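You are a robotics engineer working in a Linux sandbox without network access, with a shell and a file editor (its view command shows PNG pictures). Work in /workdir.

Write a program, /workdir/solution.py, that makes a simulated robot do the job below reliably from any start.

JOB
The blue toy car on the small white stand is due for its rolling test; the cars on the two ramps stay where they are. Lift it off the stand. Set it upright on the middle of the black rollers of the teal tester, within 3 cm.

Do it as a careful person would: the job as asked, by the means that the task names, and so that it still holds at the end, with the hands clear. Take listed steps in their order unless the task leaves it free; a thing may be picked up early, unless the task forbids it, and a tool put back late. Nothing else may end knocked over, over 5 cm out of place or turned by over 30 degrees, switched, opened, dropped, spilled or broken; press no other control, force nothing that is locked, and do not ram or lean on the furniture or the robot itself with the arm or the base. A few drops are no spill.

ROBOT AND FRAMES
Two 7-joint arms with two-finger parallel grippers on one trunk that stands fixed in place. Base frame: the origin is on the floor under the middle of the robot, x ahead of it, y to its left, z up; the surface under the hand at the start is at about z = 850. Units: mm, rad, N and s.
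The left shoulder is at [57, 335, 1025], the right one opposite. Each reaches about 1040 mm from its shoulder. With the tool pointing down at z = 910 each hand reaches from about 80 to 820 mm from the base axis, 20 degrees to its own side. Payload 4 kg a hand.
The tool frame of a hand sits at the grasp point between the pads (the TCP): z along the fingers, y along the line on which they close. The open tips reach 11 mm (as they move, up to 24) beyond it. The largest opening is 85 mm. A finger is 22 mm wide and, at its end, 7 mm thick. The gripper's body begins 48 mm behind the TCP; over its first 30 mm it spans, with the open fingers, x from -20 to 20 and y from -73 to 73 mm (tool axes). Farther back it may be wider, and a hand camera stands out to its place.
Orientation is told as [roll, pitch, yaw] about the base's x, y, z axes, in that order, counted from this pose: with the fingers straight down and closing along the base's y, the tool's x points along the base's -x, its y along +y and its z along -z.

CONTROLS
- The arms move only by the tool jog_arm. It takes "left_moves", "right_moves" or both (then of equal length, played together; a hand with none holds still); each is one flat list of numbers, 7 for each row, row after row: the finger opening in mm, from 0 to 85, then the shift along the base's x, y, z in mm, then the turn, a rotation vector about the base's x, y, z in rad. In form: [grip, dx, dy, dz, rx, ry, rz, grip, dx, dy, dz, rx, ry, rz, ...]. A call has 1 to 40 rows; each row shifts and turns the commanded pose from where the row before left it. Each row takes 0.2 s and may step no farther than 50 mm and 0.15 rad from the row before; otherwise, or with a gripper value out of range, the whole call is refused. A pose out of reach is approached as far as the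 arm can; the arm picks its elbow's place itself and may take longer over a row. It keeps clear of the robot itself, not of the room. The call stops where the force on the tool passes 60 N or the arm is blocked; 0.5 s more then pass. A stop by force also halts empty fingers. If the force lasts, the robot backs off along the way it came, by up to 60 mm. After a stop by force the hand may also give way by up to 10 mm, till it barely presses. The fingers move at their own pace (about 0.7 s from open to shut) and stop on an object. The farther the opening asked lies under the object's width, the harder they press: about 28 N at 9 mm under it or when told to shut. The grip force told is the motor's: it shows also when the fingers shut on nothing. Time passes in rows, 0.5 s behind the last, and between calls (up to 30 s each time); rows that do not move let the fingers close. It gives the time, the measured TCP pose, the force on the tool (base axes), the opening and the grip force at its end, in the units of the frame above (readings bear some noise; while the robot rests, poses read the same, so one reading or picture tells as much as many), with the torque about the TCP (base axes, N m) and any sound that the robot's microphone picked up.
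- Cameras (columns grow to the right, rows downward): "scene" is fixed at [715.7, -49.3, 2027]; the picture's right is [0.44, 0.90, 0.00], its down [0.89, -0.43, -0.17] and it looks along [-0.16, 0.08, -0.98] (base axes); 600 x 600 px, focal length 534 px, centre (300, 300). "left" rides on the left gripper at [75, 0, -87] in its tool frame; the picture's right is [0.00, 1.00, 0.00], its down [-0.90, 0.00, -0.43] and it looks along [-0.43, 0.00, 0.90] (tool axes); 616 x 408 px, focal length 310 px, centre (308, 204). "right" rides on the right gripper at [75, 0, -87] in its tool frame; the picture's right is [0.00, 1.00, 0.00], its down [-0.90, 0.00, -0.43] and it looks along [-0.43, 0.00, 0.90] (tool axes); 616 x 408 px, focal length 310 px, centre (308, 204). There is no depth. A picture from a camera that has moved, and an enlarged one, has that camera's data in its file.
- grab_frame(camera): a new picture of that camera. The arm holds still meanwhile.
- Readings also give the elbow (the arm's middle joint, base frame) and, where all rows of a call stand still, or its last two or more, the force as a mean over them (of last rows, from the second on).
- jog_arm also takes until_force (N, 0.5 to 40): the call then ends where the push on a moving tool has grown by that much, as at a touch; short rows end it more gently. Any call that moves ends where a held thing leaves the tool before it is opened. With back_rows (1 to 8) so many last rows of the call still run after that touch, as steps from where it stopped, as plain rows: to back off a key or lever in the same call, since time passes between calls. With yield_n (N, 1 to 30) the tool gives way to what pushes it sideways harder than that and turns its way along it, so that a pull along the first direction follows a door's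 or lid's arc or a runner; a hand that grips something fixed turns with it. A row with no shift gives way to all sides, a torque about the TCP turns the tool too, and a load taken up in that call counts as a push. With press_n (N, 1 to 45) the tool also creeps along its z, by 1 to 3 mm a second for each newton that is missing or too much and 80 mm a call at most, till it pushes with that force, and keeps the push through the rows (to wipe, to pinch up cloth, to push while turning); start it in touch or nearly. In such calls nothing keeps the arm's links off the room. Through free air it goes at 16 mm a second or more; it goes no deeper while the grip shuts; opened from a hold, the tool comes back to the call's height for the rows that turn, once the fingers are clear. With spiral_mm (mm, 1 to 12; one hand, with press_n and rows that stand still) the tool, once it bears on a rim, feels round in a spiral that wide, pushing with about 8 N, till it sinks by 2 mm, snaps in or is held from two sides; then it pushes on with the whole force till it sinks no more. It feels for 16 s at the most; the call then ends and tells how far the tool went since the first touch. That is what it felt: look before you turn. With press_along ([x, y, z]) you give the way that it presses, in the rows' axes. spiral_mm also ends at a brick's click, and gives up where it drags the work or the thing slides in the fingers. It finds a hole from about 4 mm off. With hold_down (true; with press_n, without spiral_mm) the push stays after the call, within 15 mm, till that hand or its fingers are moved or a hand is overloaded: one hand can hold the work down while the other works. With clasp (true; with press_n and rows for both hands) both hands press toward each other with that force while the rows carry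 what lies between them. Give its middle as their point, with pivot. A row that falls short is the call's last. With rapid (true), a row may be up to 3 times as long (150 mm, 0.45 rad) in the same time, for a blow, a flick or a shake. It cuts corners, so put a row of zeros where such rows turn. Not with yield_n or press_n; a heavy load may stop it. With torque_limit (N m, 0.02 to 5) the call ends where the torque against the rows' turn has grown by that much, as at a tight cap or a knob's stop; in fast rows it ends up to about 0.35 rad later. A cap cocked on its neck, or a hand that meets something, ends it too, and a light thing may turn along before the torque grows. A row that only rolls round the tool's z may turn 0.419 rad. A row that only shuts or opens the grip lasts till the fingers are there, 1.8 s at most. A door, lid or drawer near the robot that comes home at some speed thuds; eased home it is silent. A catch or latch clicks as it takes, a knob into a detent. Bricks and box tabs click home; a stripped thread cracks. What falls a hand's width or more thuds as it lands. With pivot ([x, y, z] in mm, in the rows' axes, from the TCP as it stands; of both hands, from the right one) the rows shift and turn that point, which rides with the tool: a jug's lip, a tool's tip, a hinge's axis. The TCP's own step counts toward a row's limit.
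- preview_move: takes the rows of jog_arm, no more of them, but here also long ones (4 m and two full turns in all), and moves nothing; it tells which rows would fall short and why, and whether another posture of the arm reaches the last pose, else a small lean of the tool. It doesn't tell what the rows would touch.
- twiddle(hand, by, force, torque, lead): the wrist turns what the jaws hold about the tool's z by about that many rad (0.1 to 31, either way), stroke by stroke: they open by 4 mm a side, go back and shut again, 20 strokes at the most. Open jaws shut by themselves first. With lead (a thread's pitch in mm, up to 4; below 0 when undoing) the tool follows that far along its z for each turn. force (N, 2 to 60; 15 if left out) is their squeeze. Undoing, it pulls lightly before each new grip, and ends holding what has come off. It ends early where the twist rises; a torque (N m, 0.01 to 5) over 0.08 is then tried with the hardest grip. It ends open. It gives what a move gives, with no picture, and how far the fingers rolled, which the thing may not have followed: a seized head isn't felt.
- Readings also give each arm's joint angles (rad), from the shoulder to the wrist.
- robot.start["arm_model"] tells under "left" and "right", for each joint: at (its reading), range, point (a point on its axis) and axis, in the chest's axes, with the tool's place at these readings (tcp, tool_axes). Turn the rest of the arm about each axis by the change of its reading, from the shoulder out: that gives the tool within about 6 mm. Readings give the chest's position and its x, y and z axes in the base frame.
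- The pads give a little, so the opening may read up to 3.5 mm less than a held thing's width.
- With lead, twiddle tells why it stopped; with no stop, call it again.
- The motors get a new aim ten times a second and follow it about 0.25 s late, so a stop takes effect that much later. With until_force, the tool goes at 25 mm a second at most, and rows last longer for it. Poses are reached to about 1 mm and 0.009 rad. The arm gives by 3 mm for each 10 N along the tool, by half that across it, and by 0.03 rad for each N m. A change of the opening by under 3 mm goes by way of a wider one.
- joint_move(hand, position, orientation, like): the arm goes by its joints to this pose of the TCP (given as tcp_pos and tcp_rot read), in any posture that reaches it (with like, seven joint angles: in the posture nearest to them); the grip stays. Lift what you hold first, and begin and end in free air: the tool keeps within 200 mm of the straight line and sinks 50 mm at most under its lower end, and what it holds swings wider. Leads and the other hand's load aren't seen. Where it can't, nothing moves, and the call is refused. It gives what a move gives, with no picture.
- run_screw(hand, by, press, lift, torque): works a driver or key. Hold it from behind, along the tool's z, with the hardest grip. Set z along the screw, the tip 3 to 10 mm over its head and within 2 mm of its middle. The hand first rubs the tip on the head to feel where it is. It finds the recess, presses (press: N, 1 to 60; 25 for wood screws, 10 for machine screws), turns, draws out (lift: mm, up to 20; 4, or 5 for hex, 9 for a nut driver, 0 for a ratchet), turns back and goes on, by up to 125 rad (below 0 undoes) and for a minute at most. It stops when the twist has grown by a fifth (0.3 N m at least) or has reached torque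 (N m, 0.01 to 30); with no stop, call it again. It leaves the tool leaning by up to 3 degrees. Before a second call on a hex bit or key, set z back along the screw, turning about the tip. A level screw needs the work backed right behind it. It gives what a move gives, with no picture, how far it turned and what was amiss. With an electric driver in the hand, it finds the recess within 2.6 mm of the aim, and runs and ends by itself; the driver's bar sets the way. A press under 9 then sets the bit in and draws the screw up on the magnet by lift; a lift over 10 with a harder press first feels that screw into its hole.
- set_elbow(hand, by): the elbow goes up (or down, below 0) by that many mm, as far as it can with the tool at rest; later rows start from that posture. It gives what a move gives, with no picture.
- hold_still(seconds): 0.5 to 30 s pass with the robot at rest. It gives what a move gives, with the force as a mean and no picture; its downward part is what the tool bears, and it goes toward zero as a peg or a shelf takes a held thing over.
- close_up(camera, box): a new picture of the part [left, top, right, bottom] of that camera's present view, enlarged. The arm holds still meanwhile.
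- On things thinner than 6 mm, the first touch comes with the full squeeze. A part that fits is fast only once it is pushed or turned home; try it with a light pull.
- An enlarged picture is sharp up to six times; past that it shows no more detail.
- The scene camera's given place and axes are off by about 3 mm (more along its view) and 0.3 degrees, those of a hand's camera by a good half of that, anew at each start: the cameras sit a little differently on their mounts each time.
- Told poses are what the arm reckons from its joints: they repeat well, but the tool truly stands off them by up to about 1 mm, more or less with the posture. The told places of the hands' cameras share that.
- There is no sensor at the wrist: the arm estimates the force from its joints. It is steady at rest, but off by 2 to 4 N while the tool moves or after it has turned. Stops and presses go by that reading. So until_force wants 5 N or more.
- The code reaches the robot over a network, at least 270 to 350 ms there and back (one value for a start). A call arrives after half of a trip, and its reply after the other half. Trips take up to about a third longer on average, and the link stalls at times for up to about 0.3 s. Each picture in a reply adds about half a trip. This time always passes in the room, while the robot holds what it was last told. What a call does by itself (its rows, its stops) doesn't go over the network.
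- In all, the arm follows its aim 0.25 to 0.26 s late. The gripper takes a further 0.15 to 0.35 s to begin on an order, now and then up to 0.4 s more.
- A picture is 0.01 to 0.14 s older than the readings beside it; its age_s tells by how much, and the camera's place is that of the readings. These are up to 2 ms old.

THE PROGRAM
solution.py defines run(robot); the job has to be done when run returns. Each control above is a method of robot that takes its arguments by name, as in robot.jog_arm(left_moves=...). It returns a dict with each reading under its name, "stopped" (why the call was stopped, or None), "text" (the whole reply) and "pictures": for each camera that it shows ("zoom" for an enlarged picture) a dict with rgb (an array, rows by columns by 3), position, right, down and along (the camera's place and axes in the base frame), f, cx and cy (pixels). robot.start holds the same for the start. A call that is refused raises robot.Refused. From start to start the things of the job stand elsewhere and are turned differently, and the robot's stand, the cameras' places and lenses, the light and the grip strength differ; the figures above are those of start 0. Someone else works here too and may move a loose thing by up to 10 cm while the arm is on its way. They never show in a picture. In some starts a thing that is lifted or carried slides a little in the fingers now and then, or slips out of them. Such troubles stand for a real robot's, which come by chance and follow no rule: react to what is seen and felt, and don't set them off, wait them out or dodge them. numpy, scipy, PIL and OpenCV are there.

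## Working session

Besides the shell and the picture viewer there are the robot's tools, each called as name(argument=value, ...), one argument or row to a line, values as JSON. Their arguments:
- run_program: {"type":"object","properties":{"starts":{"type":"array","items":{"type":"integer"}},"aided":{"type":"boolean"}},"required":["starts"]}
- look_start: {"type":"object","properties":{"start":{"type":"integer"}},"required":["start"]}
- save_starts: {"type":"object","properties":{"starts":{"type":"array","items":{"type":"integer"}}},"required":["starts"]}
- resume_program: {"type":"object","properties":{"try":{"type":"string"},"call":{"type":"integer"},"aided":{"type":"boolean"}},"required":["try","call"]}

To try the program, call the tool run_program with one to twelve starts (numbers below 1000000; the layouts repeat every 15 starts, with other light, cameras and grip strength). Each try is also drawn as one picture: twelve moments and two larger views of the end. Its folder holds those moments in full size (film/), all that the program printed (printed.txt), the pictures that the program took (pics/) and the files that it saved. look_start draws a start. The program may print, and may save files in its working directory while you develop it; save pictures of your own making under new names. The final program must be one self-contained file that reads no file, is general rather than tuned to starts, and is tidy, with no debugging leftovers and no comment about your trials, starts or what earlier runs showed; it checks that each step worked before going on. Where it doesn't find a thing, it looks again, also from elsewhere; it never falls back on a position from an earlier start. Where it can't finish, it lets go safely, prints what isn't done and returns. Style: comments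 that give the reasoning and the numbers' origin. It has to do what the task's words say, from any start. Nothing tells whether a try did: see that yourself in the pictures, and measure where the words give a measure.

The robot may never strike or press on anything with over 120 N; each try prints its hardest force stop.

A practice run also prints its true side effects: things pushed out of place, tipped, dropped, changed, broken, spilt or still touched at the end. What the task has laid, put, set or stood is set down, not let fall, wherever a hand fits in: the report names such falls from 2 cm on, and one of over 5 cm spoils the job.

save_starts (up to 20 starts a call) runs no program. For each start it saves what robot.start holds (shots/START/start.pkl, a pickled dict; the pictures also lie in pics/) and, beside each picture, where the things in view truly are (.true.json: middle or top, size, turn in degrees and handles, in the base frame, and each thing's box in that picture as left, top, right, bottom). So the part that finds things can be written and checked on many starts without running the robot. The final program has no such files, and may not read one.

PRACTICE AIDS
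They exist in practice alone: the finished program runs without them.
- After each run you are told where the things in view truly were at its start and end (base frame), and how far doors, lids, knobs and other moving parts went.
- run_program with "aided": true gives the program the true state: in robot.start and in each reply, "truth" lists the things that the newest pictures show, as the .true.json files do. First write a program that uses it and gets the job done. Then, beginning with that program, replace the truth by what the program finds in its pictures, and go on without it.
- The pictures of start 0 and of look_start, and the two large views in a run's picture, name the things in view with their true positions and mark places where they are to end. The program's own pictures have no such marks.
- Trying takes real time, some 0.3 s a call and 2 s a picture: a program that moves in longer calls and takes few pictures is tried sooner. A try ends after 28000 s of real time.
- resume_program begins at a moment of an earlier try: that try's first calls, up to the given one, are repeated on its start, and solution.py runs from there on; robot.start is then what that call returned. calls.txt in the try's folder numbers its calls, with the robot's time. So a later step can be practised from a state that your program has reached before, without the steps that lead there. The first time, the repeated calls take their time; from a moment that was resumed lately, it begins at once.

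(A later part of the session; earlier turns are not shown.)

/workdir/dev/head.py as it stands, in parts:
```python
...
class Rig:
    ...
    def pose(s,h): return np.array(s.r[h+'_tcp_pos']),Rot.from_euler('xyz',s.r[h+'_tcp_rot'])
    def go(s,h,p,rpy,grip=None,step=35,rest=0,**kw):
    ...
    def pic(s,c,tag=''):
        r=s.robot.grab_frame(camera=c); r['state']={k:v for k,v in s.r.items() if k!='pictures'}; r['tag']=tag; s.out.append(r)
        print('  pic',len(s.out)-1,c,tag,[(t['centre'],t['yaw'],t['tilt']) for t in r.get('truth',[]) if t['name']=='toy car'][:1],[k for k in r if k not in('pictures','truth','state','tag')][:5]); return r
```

View /workdir/dev/a.png

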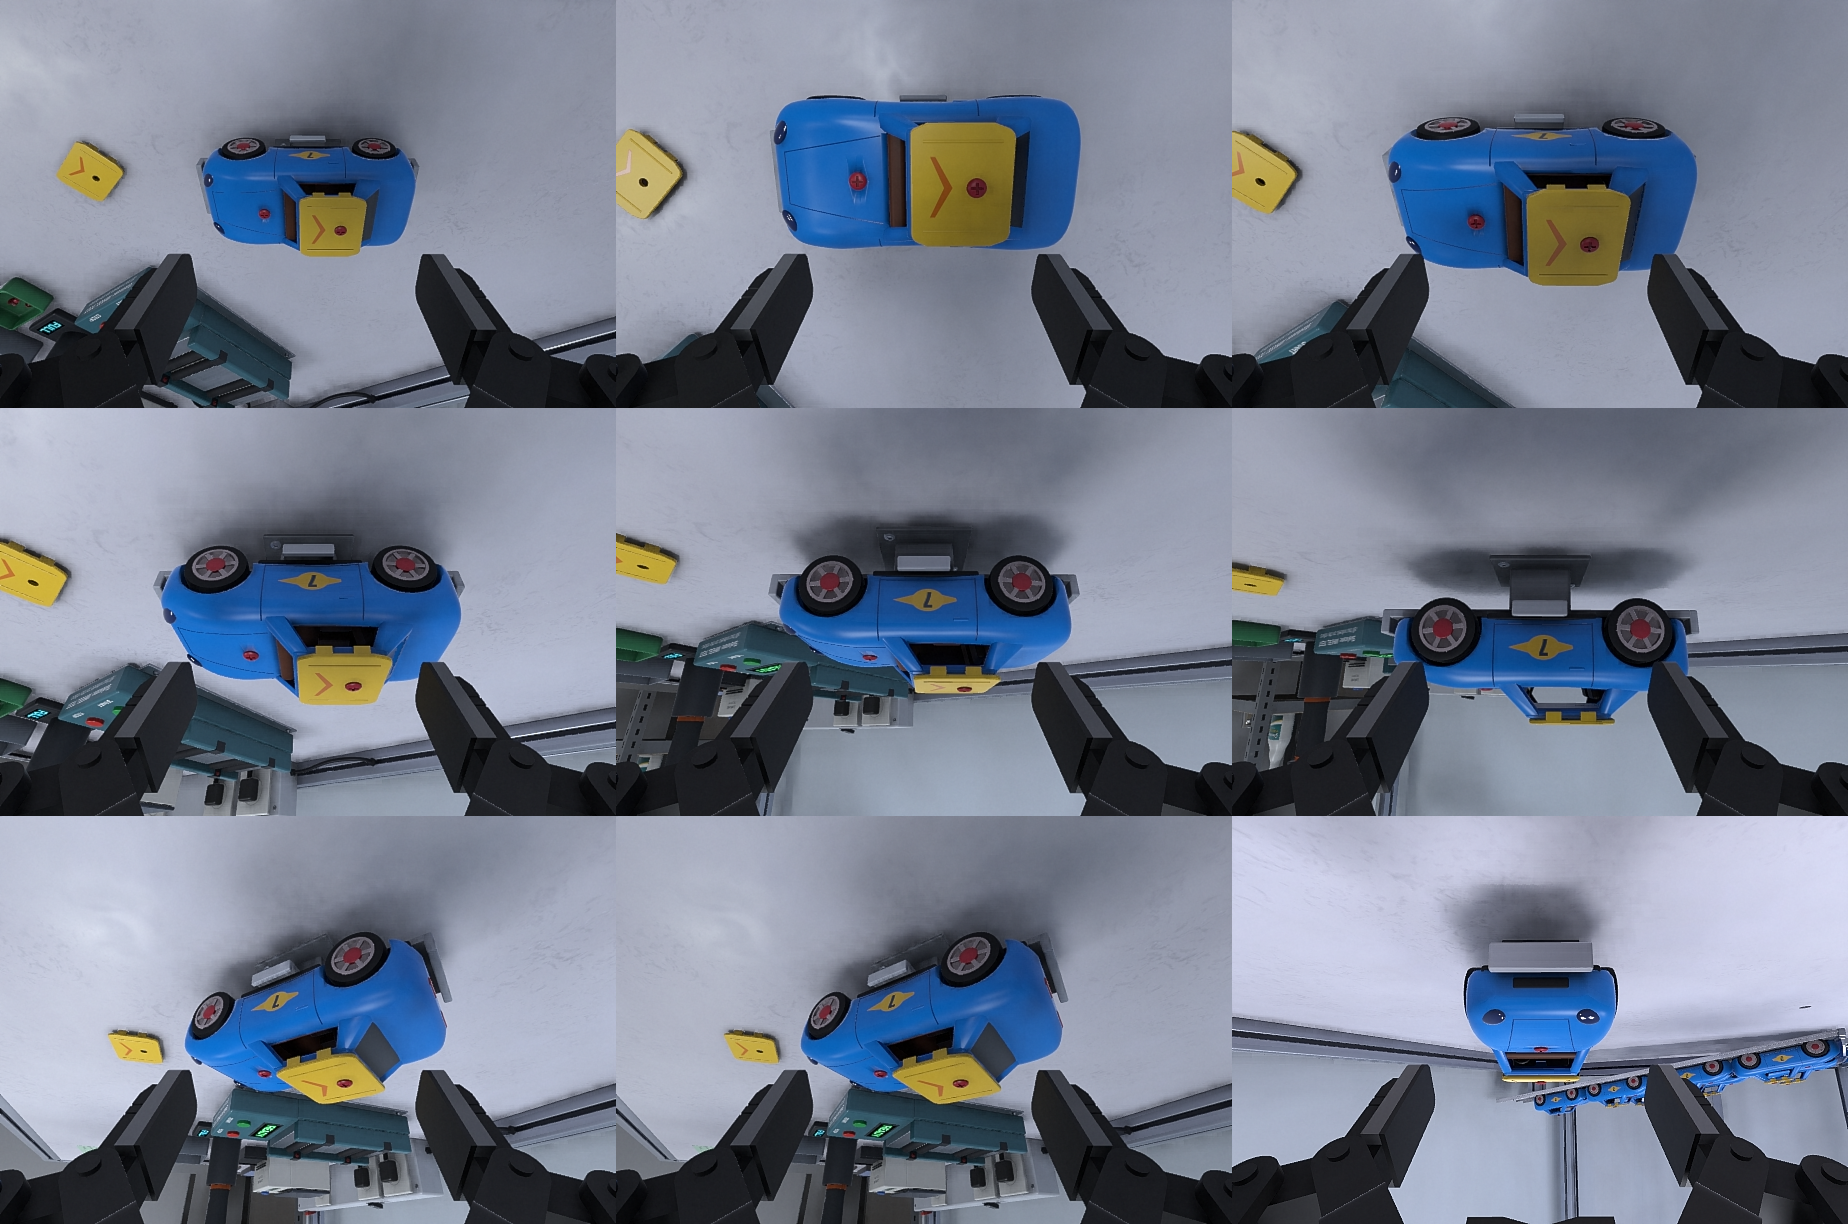

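View /workdir/dev/b.png

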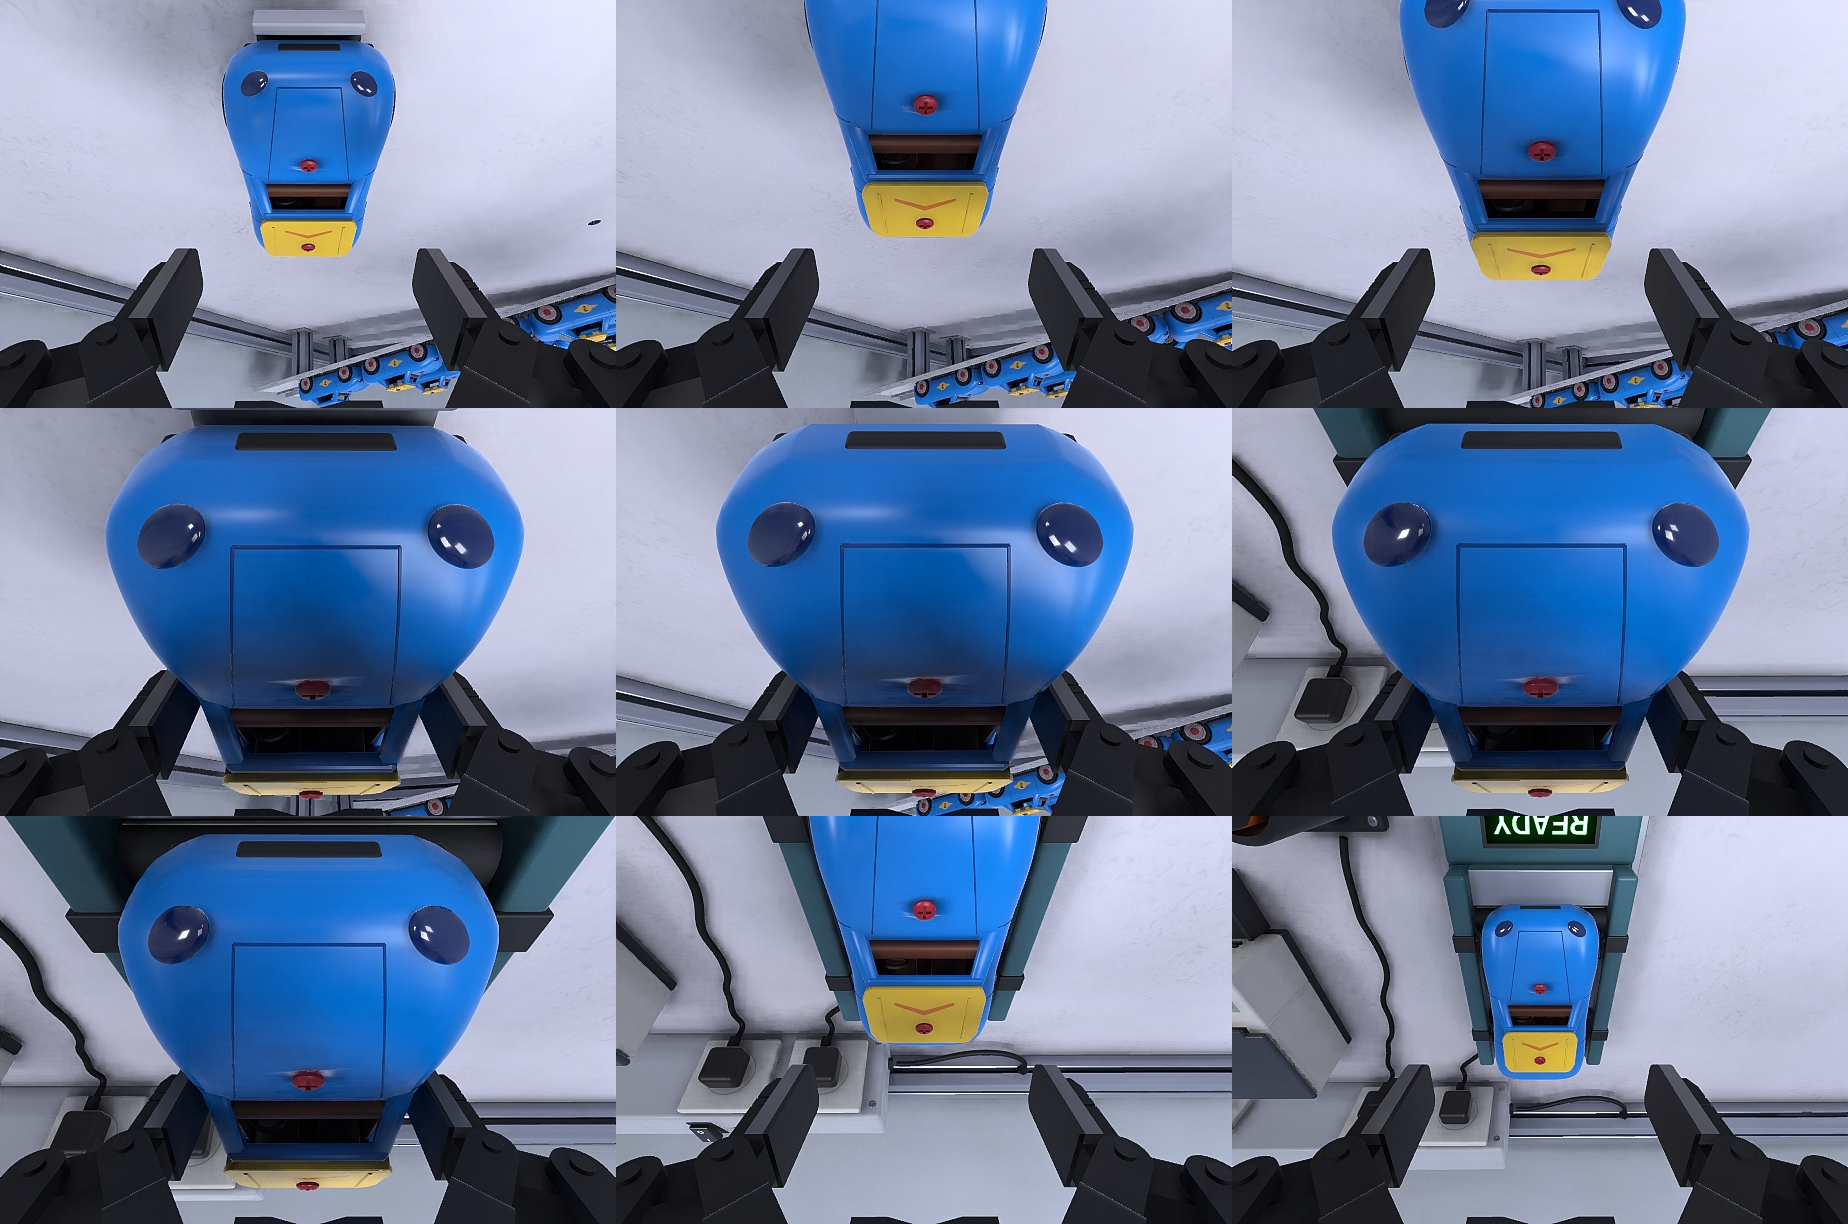

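```bash
cd /workdir; cat > dev/col.py <<'EOF'
import pickle,json,numpy as np,cv2
def proj(c,p):
    d=np.array(p,float)-c['position']; return np.array([c['cx']+c['f']*d@c['right']/(d@c['along']),c['cy']+c['f']*d@c['down']/(d@c['along'])])
for i in range(20):
    d=pickle.load(open(f'shots/{i}/start.pkl','rb')); c=d['pictures']['scene']; im=c['rgb'].astype(np.float32)
    T=json.load(open(f'shots/{i}/pics/000_scene.true.json'))['things']
    car=np.array(T[0]['centre']); te=np.array(T[1]['top']); ax=np.array([.574,.819,0])
    mx=im.max(2);mn=im.min(2); m=(mn>0.7*mx)&(mx>110)&(mx<250); w=np.median(im[m],0); 
    hsv=cv2.cvtColor(cv2.blur(im,(3,3))/w,cv2.COLOR_RGB2HSV)
    s=f'{i} {w} '
    for n,p in dict(blue=car-ax*55+[0,0,8],rear=car+ax*65+[0,0,8],yel=car+ax*33+[10,-7,30],teal=te+[-166,0,-14],rail=te+[0,56,8],plate=te,roll=te+[36,0,4]).items():
        u=proj(c,p).astype(int); h=hsv[u[1],u[0]]; s+=f'{n} {h[0]:.0f},{h[1]:.2f},{h[2]:.2f} '
    print(s, d['pictures']['right']['f'])
from PIL import Image
I=[pickle.load(open(f'shots/{i}/start.pkl','rb'))['pictures']['right']['rgb'][200:,60:556] for i in range(12)]
Image.fromarray(np.vstack([np.hstack(I[k:k+3]) for k in range(0,12,3)])).save('dev/a.png')
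EOF
python3 dev/col.py
```

```text
0 [170. 175. 190.] blue 209,0.63,1.19 rear 208,0.80,1.12 yel 45,0.49,1.33 teal 188,0.36,0.64 rail 190,0.38,0.59 plate 184,0.03,0.92 roll 196,0.22,0.18  309.7
1 [198. 203. 230.] blue 208,0.75,1.05 rear 210,0.61,1.05 yel 46,0.53,1.23 teal 191,0.36,0.60 rail 193,0.40,0.59 plate 203,0.05,0.89 roll 225,0.08,0.21  309.7
2 [189. 194. 215.] blue 209,0.83,0.90 rear 212,0.54,1.03 yel 44,0.53,1.17 teal 189,0.33,0.62 rail 184,0.09,0.80 plate 153,0.02,1.03 roll 211,0.06,0.23  309.7
3 [200. 202. 222.] blue 207,0.78,1.07 rear 210,0.37,1.09 yel 52,0.37,1.21 teal 191,0.35,0.64 rail 193,0.39,0.61 plate 186,0.03,0.97 roll 224,0.05,0.30  309.7
4 [177. 180. 202.] blue 208,0.83,1.07 rear 210,0.69,1.10 yel 45,0.53,1.30 teal 189,0.35,0.60 rail 190,0.34,0.61 plate 174,0.02,1.03 roll 214,0.06,0.23  309.7
5 [180. 194. 222.] blue 207,0.73,1.11 rear 209,0.59,1.12 yel 46,0.52,1.32 teal 190,0.31,0.66 rail 193,0.33,0.66 plate 91,0.03,1.09 roll 217,0.10,0.29  309.7
6 [188. 194. 209.] blue 210,0.71,0.93 rear 208,0.78,0.98 yel 46,0.53,1.15 teal 188,0.32,0.64 rail 189,0.35,0.60 plate 152,0.02,1.01 roll 184,0.05,0.23  309.7
7 [173. 176. 206.] blue 208,0.79,1.07 rear 211,0.57,1.06 yel 45,0.55,1.26 teal 189,0.37,0.65 rail 190,0.41,0.61 plate 162,0.03,0.92 roll 185,0.04,0.29  309.7
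8 [171. 181. 207.] blue 211,0.48,1.21 rear 207,0.82,1.17 yel 45,0.62,1.13 teal 190,0.26,0.75 rail 191,0.37,0.66 plate 186,0.03,1.09 roll 208,0.06,0.26  309.7
9 [172. 170. 189.] blue 209,0.79,1.07 rear 208,0.83,1.11 yel 43,0.42,0.38 teal 190,0.38,0.58 rail 190,0.40,0.60 plate 190,0.04,0.84 roll 199,0.20,0.16  309.7
10 [177. 194. 226.] blue 210,0.55,1.10 rear 207,0.80,1.08 yel 46,0.51,0.92 teal 191,0.31,0.68 rail 191,0.36,0.63 plate 170,0.03,1.03 roll 217,0.06,0.29  309.7
11 [183. 189. 219.] blue 207,0.79,1.12 rear 209,0.64,1.15 yel 46,0.46,1.38 teal 190,0.35,0.64 rail 191,0.37,0.64 plate 164,0.03,1.02 roll 208,0.07,0.30  309.7
12 [204. 210. 231.] blue 210,0.68,1.03 rear 209,0.69,1.05 yel 46,0.55,1.22 teal 191,0.36,0.65 rail 196,0.19,0.68 plate 199,0.04,0.97 roll 199,0.09,0.21  309.7
13 [191. 197. 215.] blue 210,0.74,0.96 rear 209,0.79,1.05 yel 46,0.55,1.22 teal 189,0.28,0.67 rail 191,0.31,0.66 plate 127,0.02,1.13 roll 219,0.11,0.21  309.7
14 [164. 171. 189.] blue 207,0.82,1.35 rear 196,0.26,1.35 yel 53,0.36,1.55 teal 191,0.37,0.80 rail 193,0.39,0.77 plate 197,0.03,1.16 roll 218,0.06,0.36  309.7
15 [165. 170. 193.] blue 210,0.70,1.04 rear 210,0.73,1.03 yel 46,0.62,1.19 teal 188,0.38,0.59 rail 190,0.41,0.58 plate 183,0.04,0.88 roll 211,0.05,0.27  309.7
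16 [201. 201. 218.] blue 209,0.74,0.98 rear 211,0.61,1.00 yel 46,0.58,1.17 teal 189,0.34,0.61 rail 192,0.38,0.52 plate 191,0.03,0.88 roll 212,0.05,0.27  309.7
17 [170. 173. 195.] blue 209,0.80,1.02 rear 211,0.55,1.17 yel 45,0.62,1.25 teal 190,0.40,0.62 rail 190,0.40,0.61 plate 189,0.04,0.83 roll 220,0.08,0.25  309.7
18 [161. 165. 190.] blue 207,0.70,1.15 rear 209,0.68,1.13 yel 45,0.61,1.34 teal 191,0.40,0.66 rail 190,0.41,0.65 plate 208,0.03,0.90 roll 247,0.05,0.27  309.7
19 [159. 170. 197.] blue 208,0.79,1.14 rear 212,0.56,1.17 yel 45,0.50,1.37 teal 191,0.38,0.67 rail 191,0.40,0.62 plate 184,0.03,0.92 roll 214,0.09,0.28  309.7
```

View /workdir/dev/a.png

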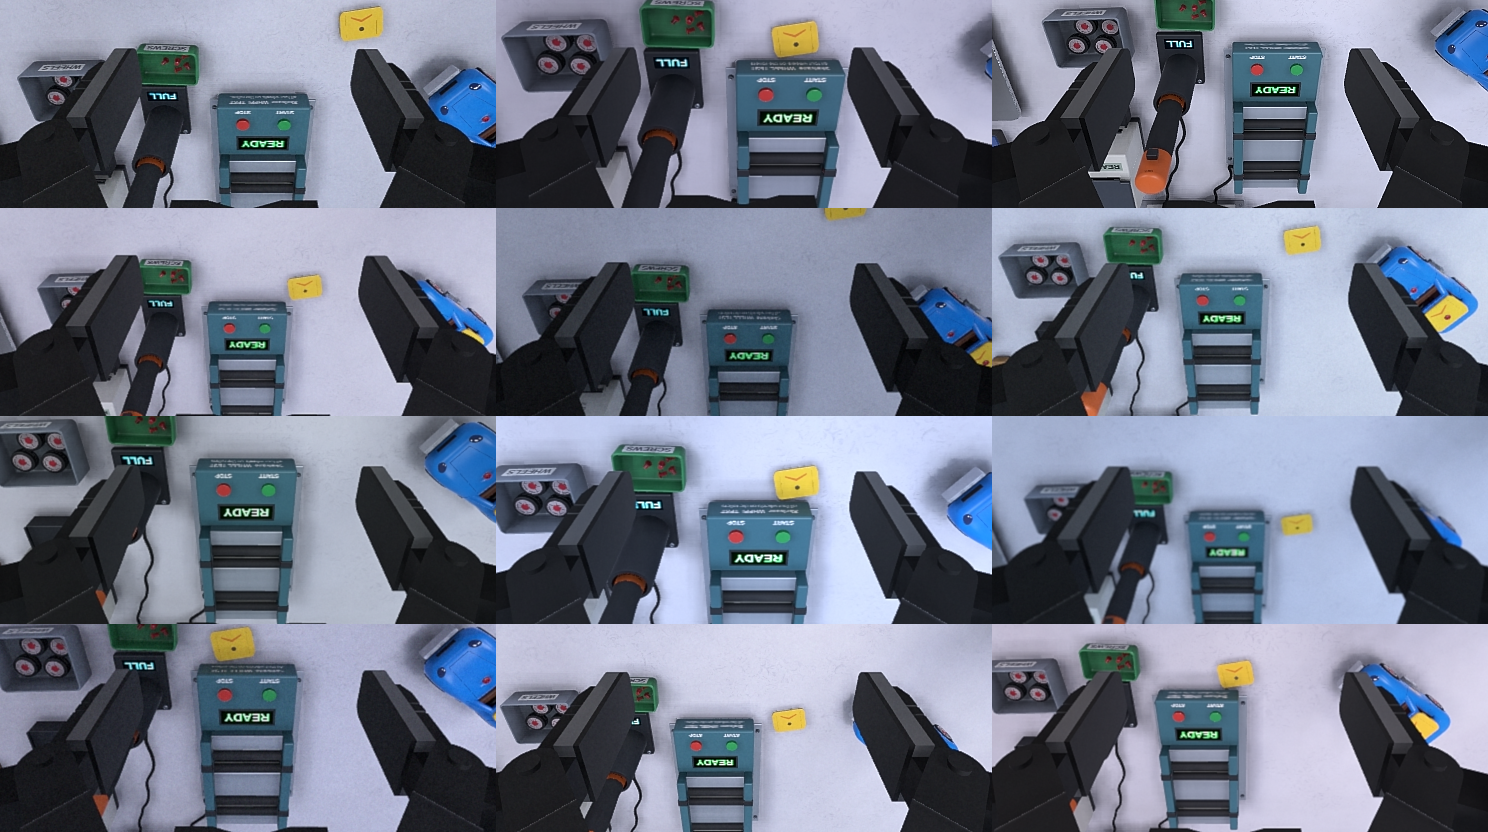

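```bash
cd /workdir; cat > dev/fing.py <<'EOF'
import pickle,json,numpy as np,cv2,time
from scipy import ndimage as ndi, optimize as opt
from scipy.spatial.transform import Rotation as Rot
R0=np.diag([-1.,1,-1])
def mount(d,h,c=None):
    c=c or d['pictures'][h]; R=Rot.from_euler('xyz',d[h+'_tcp_rot']).as_matrix()@R0
    return R.T@(c['position']-d[h+'_tcp_pos']), np.array([c['right'],c['down'],c['along']])@R
def edges(w=42.6,t=7,hx=11,tip=11):
    E=[]
    for s in(1,-1):
        for a,b,out in [((hx,w+1.5,tip),(hx,w+t-1.5,tip),(0,0,1)),((hx-3,w,tip),(-hx+3,w,tip),(0,0,1)),((-hx,w,tip-4),(-hx,w,tip-24),(-1,0,0)),((hx,w+t,tip-2),(hx,w+t,tip-7),(0,1,0))]:
            for k in np.linspace(0,1,7):
                p=np.array(a)*(1-k)+np.array(b)*k; f=np.array([1,s,1]); E.append((p*f,(np.array(b)-a)*f/10,np.array(out)*f))
    return [np.array(x,float) for x in zip(*E)]
def pr(P,pos,A,f=309.7):
    q=(P-pos)@A.T; return q[...,:2]/q[...,2:]*f+[307.5,203.5]
def measure(rgb,pos,A,geo=()):
    g=cv2.GaussianBlur(rgb.astype(np.float32).max(2),(0,0),0.8)
    P,T,O=edges(*geo); u=pr(P,pos,A); t=pr(P+T,pos,A)-u; n=t[:,::-1]*[1,-1]; n/=np.linalg.norm(n,axis=1)[:,None]; n*=np.sign((n*(pr(P+O,pos,A)-u)).sum(1))[:,None]
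    def sc(d,r):
        u=pr(P,pos+np.atleast_2d(d)[:,None],A); s=lambda u:ndi.map_coordinates(g,[u[...,1],u[...,0]],order=1)
        return (s(u+r*n)-s(u-r*n)).mean(1)
    G=np.stack(np.meshgrid(*[np.arange(-7,7.1,1)]*3),-1).reshape(-1,3)
    d=G[sc(G,2).argmax()]
    r=opt.minimize(lambda d:-sc(d,1)[0],d,method='Nelder-Mead',options=dict(initial_simplex=d+np.vstack([[0,0,0],np.eye(3)*.7]),xatol=.01,fatol=.001))
    u=pr(P,pos+r.x,A); ks=np.arange(-3,3.01,.1)
    prof=np.array([ndi.map_coordinates(g,(u+(k+1)*n)[:,::-1].T,order=3)-ndi.map_coordinates(g,(u+(k-1)*n)[:,::-1].T,order=3) for k in ks]).reshape(len(ks),8,7).mean(2)
    return r.x,-r.fun,ks[prof.argmax(0)]
if __name__=='__main__':
    M=[mount(pickle.load(open(f'shots/{i}/start.pkl','rb')),h) for i in range(20) for h in('left','right')]
    pos=np.mean([m[0] for m in M],0);A=np.mean([m[1] for m in M],0); print(pos,np.std([m[0] for m in M],0),A,np.std([m[1] for m in M],0))
    D=[];Rr=[]
    for i in range(20):
        d=pickle.load(open(f'shots/{i}/start.pkl','rb'))
        for h in('left','right'):
            x,s,res=measure(d['pictures'][h]['rgb'],pos,A); D.append(x);Rr.append(res)
            if i<6: print(i,h,x.round(2),round(s),res.round(1))
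    print(np.mean(D,0),np.std(D,0),np.median(Rr,0))
    o=pickle.load(open('runs/003_start2/explore.pkl','rb'))
    for k in [0,1,3,5,8,9,10,11,12,20,21]:
        h,c=list(o[k]['pictures'].items())[0]; x,s,res=measure(c['rgb'],pos,A); print(k,h,x.round(2),round(s),res.round(1),mount(o[k]['state'],h,c)[0].round(1))
EOF
python3 dev/fing.py
```

```text
[ 7.50744521e+01  1.27559727e-02 -8.72362588e+01] [0.51387173 0.41654158 0.35959056] [[-6.02313126e-04  1.00000100e+00  9.98161450e-05]
 [-9.02551864e-01 -5.09380713e-04 -4.30562725e-01]
 [-4.30562898e-01 -3.39354008e-04  9.02548741e-01]] [[8.97588447e-04 2.68869515e-06 9.55142472e-04]
 [4.26842292e-04 8.86763732e-04 8.92498174e-04]
 [8.92479487e-04 9.68971739e-04 4.23807904e-04]]
0 left [1.49 0.35 3.1 ] 67 [-1.7  1.1 -1.1  0.2  0.1  3.  -0.8 -0.4]
0 right [1.24 0.86 0.27] 68 [-0.7  2.3 -0.8 -0.4  0.2  3.  -0.8 -0.4]
1 left [-1.11  0.09  3.71] 63 [-1.   1.6 -1.4  0.  -0.1  1.3 -2.2  0.8]
1 right [ 2.63 -0.58 -2.52] 53 [ 0.   2.5 -0.4 -0.3  0.1 -0.2 -3.   3. ]
2 left [-0.17  0.68  5.59] 64 [-0.6  2.9 -0.7 -0.5 -0.3  2.7 -1.  -0.2]
2 right [ 1.88 -0.46 -0.7 ] 58 [ 0.1  3.  -0.4 -0.1 -1.1 -0.1 -3.   1.8]
3 left [ 1.27 -0.76  2.86] 83 [ 0.2  2.8 -1.2 -0.4 -0.7  1.7 -1.4  0.1]
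3 right [-1.23 -1.01  3.25] 66 [-0.3  2.7 -0.9 -0.5  0.3  3.  -0.9 -0.5]
4 left [-0.24  0.49  3.53] 71 [-0.2  2.1 -1.4  0.1 -0.3  2.  -1.4  0.1]
4 right [1.25 0.93 4.08] 53 [-0.9  1.8 -1.2 -0.2  0.2  3.  -0.9 -0.4]
5 left [-1.    0.47  0.17] 69 [-2.1  0.9 -1.3 -0.1 -0.2  1.4 -1.9  0.4]
5 right [ 5.68 -2.8  -1.54] 39 [ 0.4  2.6  0.1  0.9 -0.8 -0.1  2.   0.5]
[ 1.22121358 -0.27411663  1.17509051] [2.18024827 1.28047762 3.21632284] [-6.00000000e-01  2.15000000e+00 -9.00000000e-01  2.66453526e-15
 -1.50000000e-01  1.90000000e+00 -1.00000000e+00 -1.50000000e-01]
0 left [-0.15  0.66  5.56] 52 [-0.6  2.9 -0.7 -0.5 -0.2  2.8 -1.  -0.1] [ 75.2  -0.4 -88.8]
1 left [-0.25  0.73  5.69] 54 [-0.6  2.9 -0.7 -0.5 -0.2  3.  -0.8 -0.4] [ 75.3   0.3 -87.5]
3 left [0.11 0.56 5.17] 52 [-0.7  2.7 -0.7 -0.2 -0.3  2.1 -1.3  0.7] [ 74.6   0.4 -87.3]
5 left [ 0.83 -0.01  4.7 ] 37 [-0.7  3.  -0.2 -0.4  0.1  0.  -3.   1.6] [ 75.2   0.5 -86.7]
8 right [ 1.75  0.63 -0.57] 64 [-0.2  0.4 -2.8  2.1  0.   2.9 -0.4 -0.1] [ 75.2   0.  -85.8]
9 right [ 0.43  0.14 -2.4 ] 57 [ 0.5 -0.2  0.  -1.6  0.2 -0.3  0.  -1.4] [ 75.5  -0.1 -86.4]
10 right [ 1.83  0.58 -0.69] 64 [-0.2  0.4 -2.7  2.1  0.   2.6 -0.6  0.1] [ 75.2  -0.6 -86.2]
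11 right [ 1.83  0.58 -0.7 ] 61 [-0.2  0.4 -2.8  2.2  0.   2.5 -0.6  0.1] [ 75.1  -0.4 -86.4]
12 right [ 1.84  0.57 -0.7 ] 68 [-0.2  0.4 -2.8  2.2  0.   2.5 -0.6  0.1] [ 75.1  -0.7 -85.9]
20 right [ 0.59  0.09 -1.81] 43 [-3.   0.2 -0.2 -1.3  0.4 -0.1 -0.4 -1. ] [ 74.4  -0.1 -86.1]
21 right [0.88 0.21 0.73] 61 [-0.2  2.8 -0.9 -0.2  0.   3.  -0.5 -0.5] [ 74.1  -0.5 -86.6]
```

```bash
cd /workdir; cat > dev/t.py <<'EOF'
import sys; sys.path.insert(0,'dev')
from fing import *
from PIL import Image
o=pickle.load(open('runs/003_start2/explore.pkl','rb'))
im=o[1]['pictures']['left']['rgb']; S=7
pos=np.array([75,0,-87.2]);A=np.array([[0,1,0],[-.90255,0,-.43056],[-.43056,0,.90255]])
x,_,_=measure(im,pos,A); u=pr(edges()[0],pos+x,A)
outs=[]
for x0 in(100,405):
    c=cv2.resize((255*(im[245:355,x0:x0+110]/255.)**.6).astype(np.uint8),None,fx=S,fy=S,interpolation=cv2.INTER_CUBIC)
    for p in u: cv2.circle(c,tuple(((p-[x0,245]+.5)*S).astype(int)),2,(255,0,0),-1)
    outs.append(c)
Image.fromarray(np.hstack(outs)).save('dev/a.png')
EOF
python3 dev/t.py
```

```text
(no output)
```

View /workdir/dev/a.png

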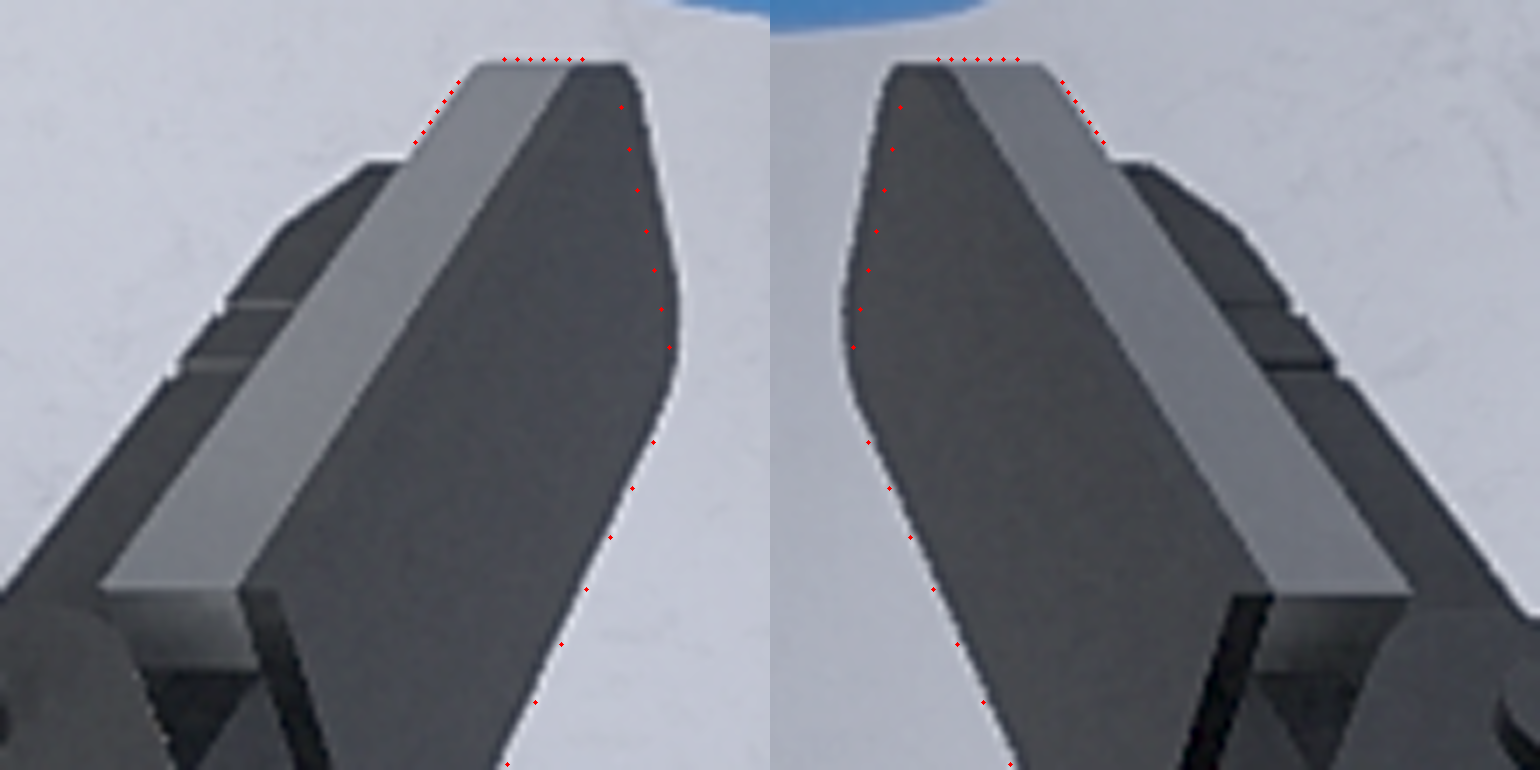

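```bash
cd /workdir; python3 - <<'EOF'
import re
s=open('dev/fing.py').read()
old=s[s.index("        for a,b,out in"):s.index("            for k in np.linspace")]
s=s.replace(old,"        for a,b,out in [((10.3,w+1.5,9.2),(10.3,w+t-1,9.2),(0,0,1)),((7,w,tip),(-6,w,tip),(0,0,1)),((-hx,w,5),(-hx,w,-5),(-1,0,0)),((-hx,w,-7),(-hx,w,-20),(-1,0,0))]:\n")
open('dev/fing.py','w').write(s)
EOF
python3 dev/fing.py | tail -26
```

```text
 [8.92479487e-04 9.68971739e-04 4.23807904e-04]]
0 left [0.84 0.18 1.23] 95 [-1.7 -0.4  0.1  0.2  0.1  0.7 -0.3 -0.5]
0 right [ 0.64  0.85 -1.69] 91 [-0.7  0.3 -0.1 -0.1  0.2  1.3 -0.1 -0.1]
1 left [-2.19  0.16  2.55] 80 [-0.9  0.2 -0.3 -0.1  0.   0.3 -0.7 -0.7]
1 right [ 1.31  0.   -3.45] 79 [-0.1  0.4 -0.3 -0.3  0.   0.4 -0.5 -0.4]
2 left [-0.64  0.73  3.45] 94 [-0.6  0.4 -0.2 -0.2 -0.3  0.4 -0.4 -0.3]
2 right [ 0.75  0.06 -1.87] 84 [ 0.1  0.6 -0.2 -0.3 -1.3  0.2 -0.5 -0.4]
3 left [ 0.5  -0.66  1.09] 112 [ 0.1  0.8 -0.4 -0.4 -0.8  0.2 -0.3 -0.1]
3 right [-1.75 -1.    1.17] 88 [-0.3  0.4 -0.3 -0.2  0.3  1.4 -0.1 -0.2]
4 left [-1.02  0.49  2.03] 99 [ 0.1  0.6 -0.4 -0.3  0.   0.4 -0.4 -0.3]
4 right [0.56 0.83 2.27] 69 [-0.9  0.2 -0.1  0.   0.2  1.1 -0.2 -0.2]
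5 left [-2.01  0.51 -0.76] 89 [-1.5 -0.1 -0.2  0.   0.3  0.8 -0.6 -0.5]
5 right [ 6.73 -3.3  -5.39] 71 [ 1.1 -0.1  0.   0.  -0.2  1.1 -0.2 -1.9]
[ 0.35982016 -0.11779655 -0.17995514] [2.19242836 1.31639742 2.84710083] [-2.50000000e-01  3.00000000e-01 -2.00000000e-01 -2.00000000e-01
  2.66453526e-15  6.00000000e-01 -3.00000000e-01 -4.50000000e-01]
0 left [-0.48  0.65  3.21] 75 [-0.6  0.3 -0.2 -0.2 -0.2  0.1 -0.6 -0.7] [ 75.2  -0.4 -88.8]
1 left [-0.69  0.75  3.45] 88 [-0.8  0.3 -0.2 -0.2 -0.3  0.6 -0.2 -0.2] [ 75.3   0.3 -87.5]
3 left [-0.47  0.65  3.21] 75 [-0.7  0.2 -0.3 -0.2 -0.3  0.1 -0.5 -0.7] [ 74.6   0.4 -87.3]
5 left [-0.63  0.7   3.48] 65 [-1.5  0.5 -0.2 -0.2 -0.7  0.6 -0.2 -0.3] [ 75.2   0.5 -86.7]
8 right [ 0.79  0.18 -1.98] 88 [-0.2  0.2 -0.5 -0.6  0.   0.3 -0.3 -0.2] [ 75.2   0.  -85.8]
9 right [ 0.66  0.11 -1.79] 84 [-1.2  0.6 -0.2 -0.3 -0.3  0.4 -0.3 -0.2] [ 75.5  -0.1 -86.4]
10 right [ 0.75  0.14 -1.93] 92 [-0.2  0.3 -0.3 -0.6  0.   0.3 -0.3 -0.2] [ 75.2  -0.6 -86.2]
11 right [ 0.75  0.14 -1.92] 88 [-0.2  0.3 -0.3 -0.6  0.   0.3 -0.3 -0.2] [ 75.1  -0.4 -86.4]
12 right [ 0.7   0.12 -1.85] 103 [-0.2  0.4 -0.3 -0.4  0.   0.3 -0.4 -0.2] [ 75.1  -0.7 -85.9]
20 right [ 0.48  0.14 -1.48] 75 [-0.6  0.7 -0.2 -0.3 -0.6  0.6 -0.2  0. ] [ 74.4  -0.1 -86.1]
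21 right [ 0.54  0.14 -1.61] 92 [-0.2  0.5 -0.2 -0.4  0.   0.5 -0.2 -0.2] [ 74.1  -0.5 -86.6]
```

```bash
cd /workdir; cat dev/head.py > solution.py; cat >> solution.py <<'EOF'
def run(robot):
    g=Rig(robot); Z=np.array([0,0,1.]); L=-0.52
    def truth(r,near):
        T=[t for t in r['truth'] if t['name']=='toy car' and t['centre'][1]<480]
        if not T: return near
        return np.array(T[0]['centre']),np.radians(T[0]['yaw']+90)
    car,a=truth(robot.start,None)
    tes=np.array([t for t in robot.start['truth'] if t['name']=='tester rollers'][0]['top'])
    try:
        p=g.pose('left')[0]; az=np.arctan2(p[1]-335,p[0]-57)
        if az<0.3: g.go('left',[339,438,1130],[0,0,0.35-az])
        g.go('right',tes+[-90,0,190],[0,L,0]); g.pic('right','tester')
        ax=np.array([np.cos(a),np.sin(a),0])
        g.go('right',car+Z*130-ax*70,[0,L,a]); car,a=truth(g.pic('right','car'),(car,a))
        g.go('right',car+Z*40,[0,L,a]); car,a=truth(g.pic('right','hover'),(car,a))
        g.go('right',car+Z*40,[0,L,a])
        g.go('right',car-Z*5,[0,L,a],until_force=8); g.pic('right','down')
        g.go('right',g.cmd['right'][0],[0,L,a],grip=0); g.pic('right','shut')
        r=g.go('right',car+Z*45,[0,L,a],step=15); g.pic('right','lift')
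        if r['stopped']: g.pic('scene'); return
        r=g.go('right',tes+Z*56,[0,L,0],step=25); g.pic('right','over')
        if r['stopped']: g.pic('scene'); return
        r=g.go('right',tes+Z*25,[0,L,0],step=5,until_force=6); g.pic('right','set')
        p=g.pose('right')[0]
        g.go('right',p,[0,L,0],grip=85)
        g.go('right',p+Z*50,[0,L,0]); g.pic('right','up')
        g.go('right',tes+[-90,0,190],[0,L,0]); g.pic('right','end')
    finally:
        pickle.dump([robot.start]+g.out,open('explore.pkl','wb'))
        print('\n'+'.'*2600)
EOF
```

```text
(no output)
```

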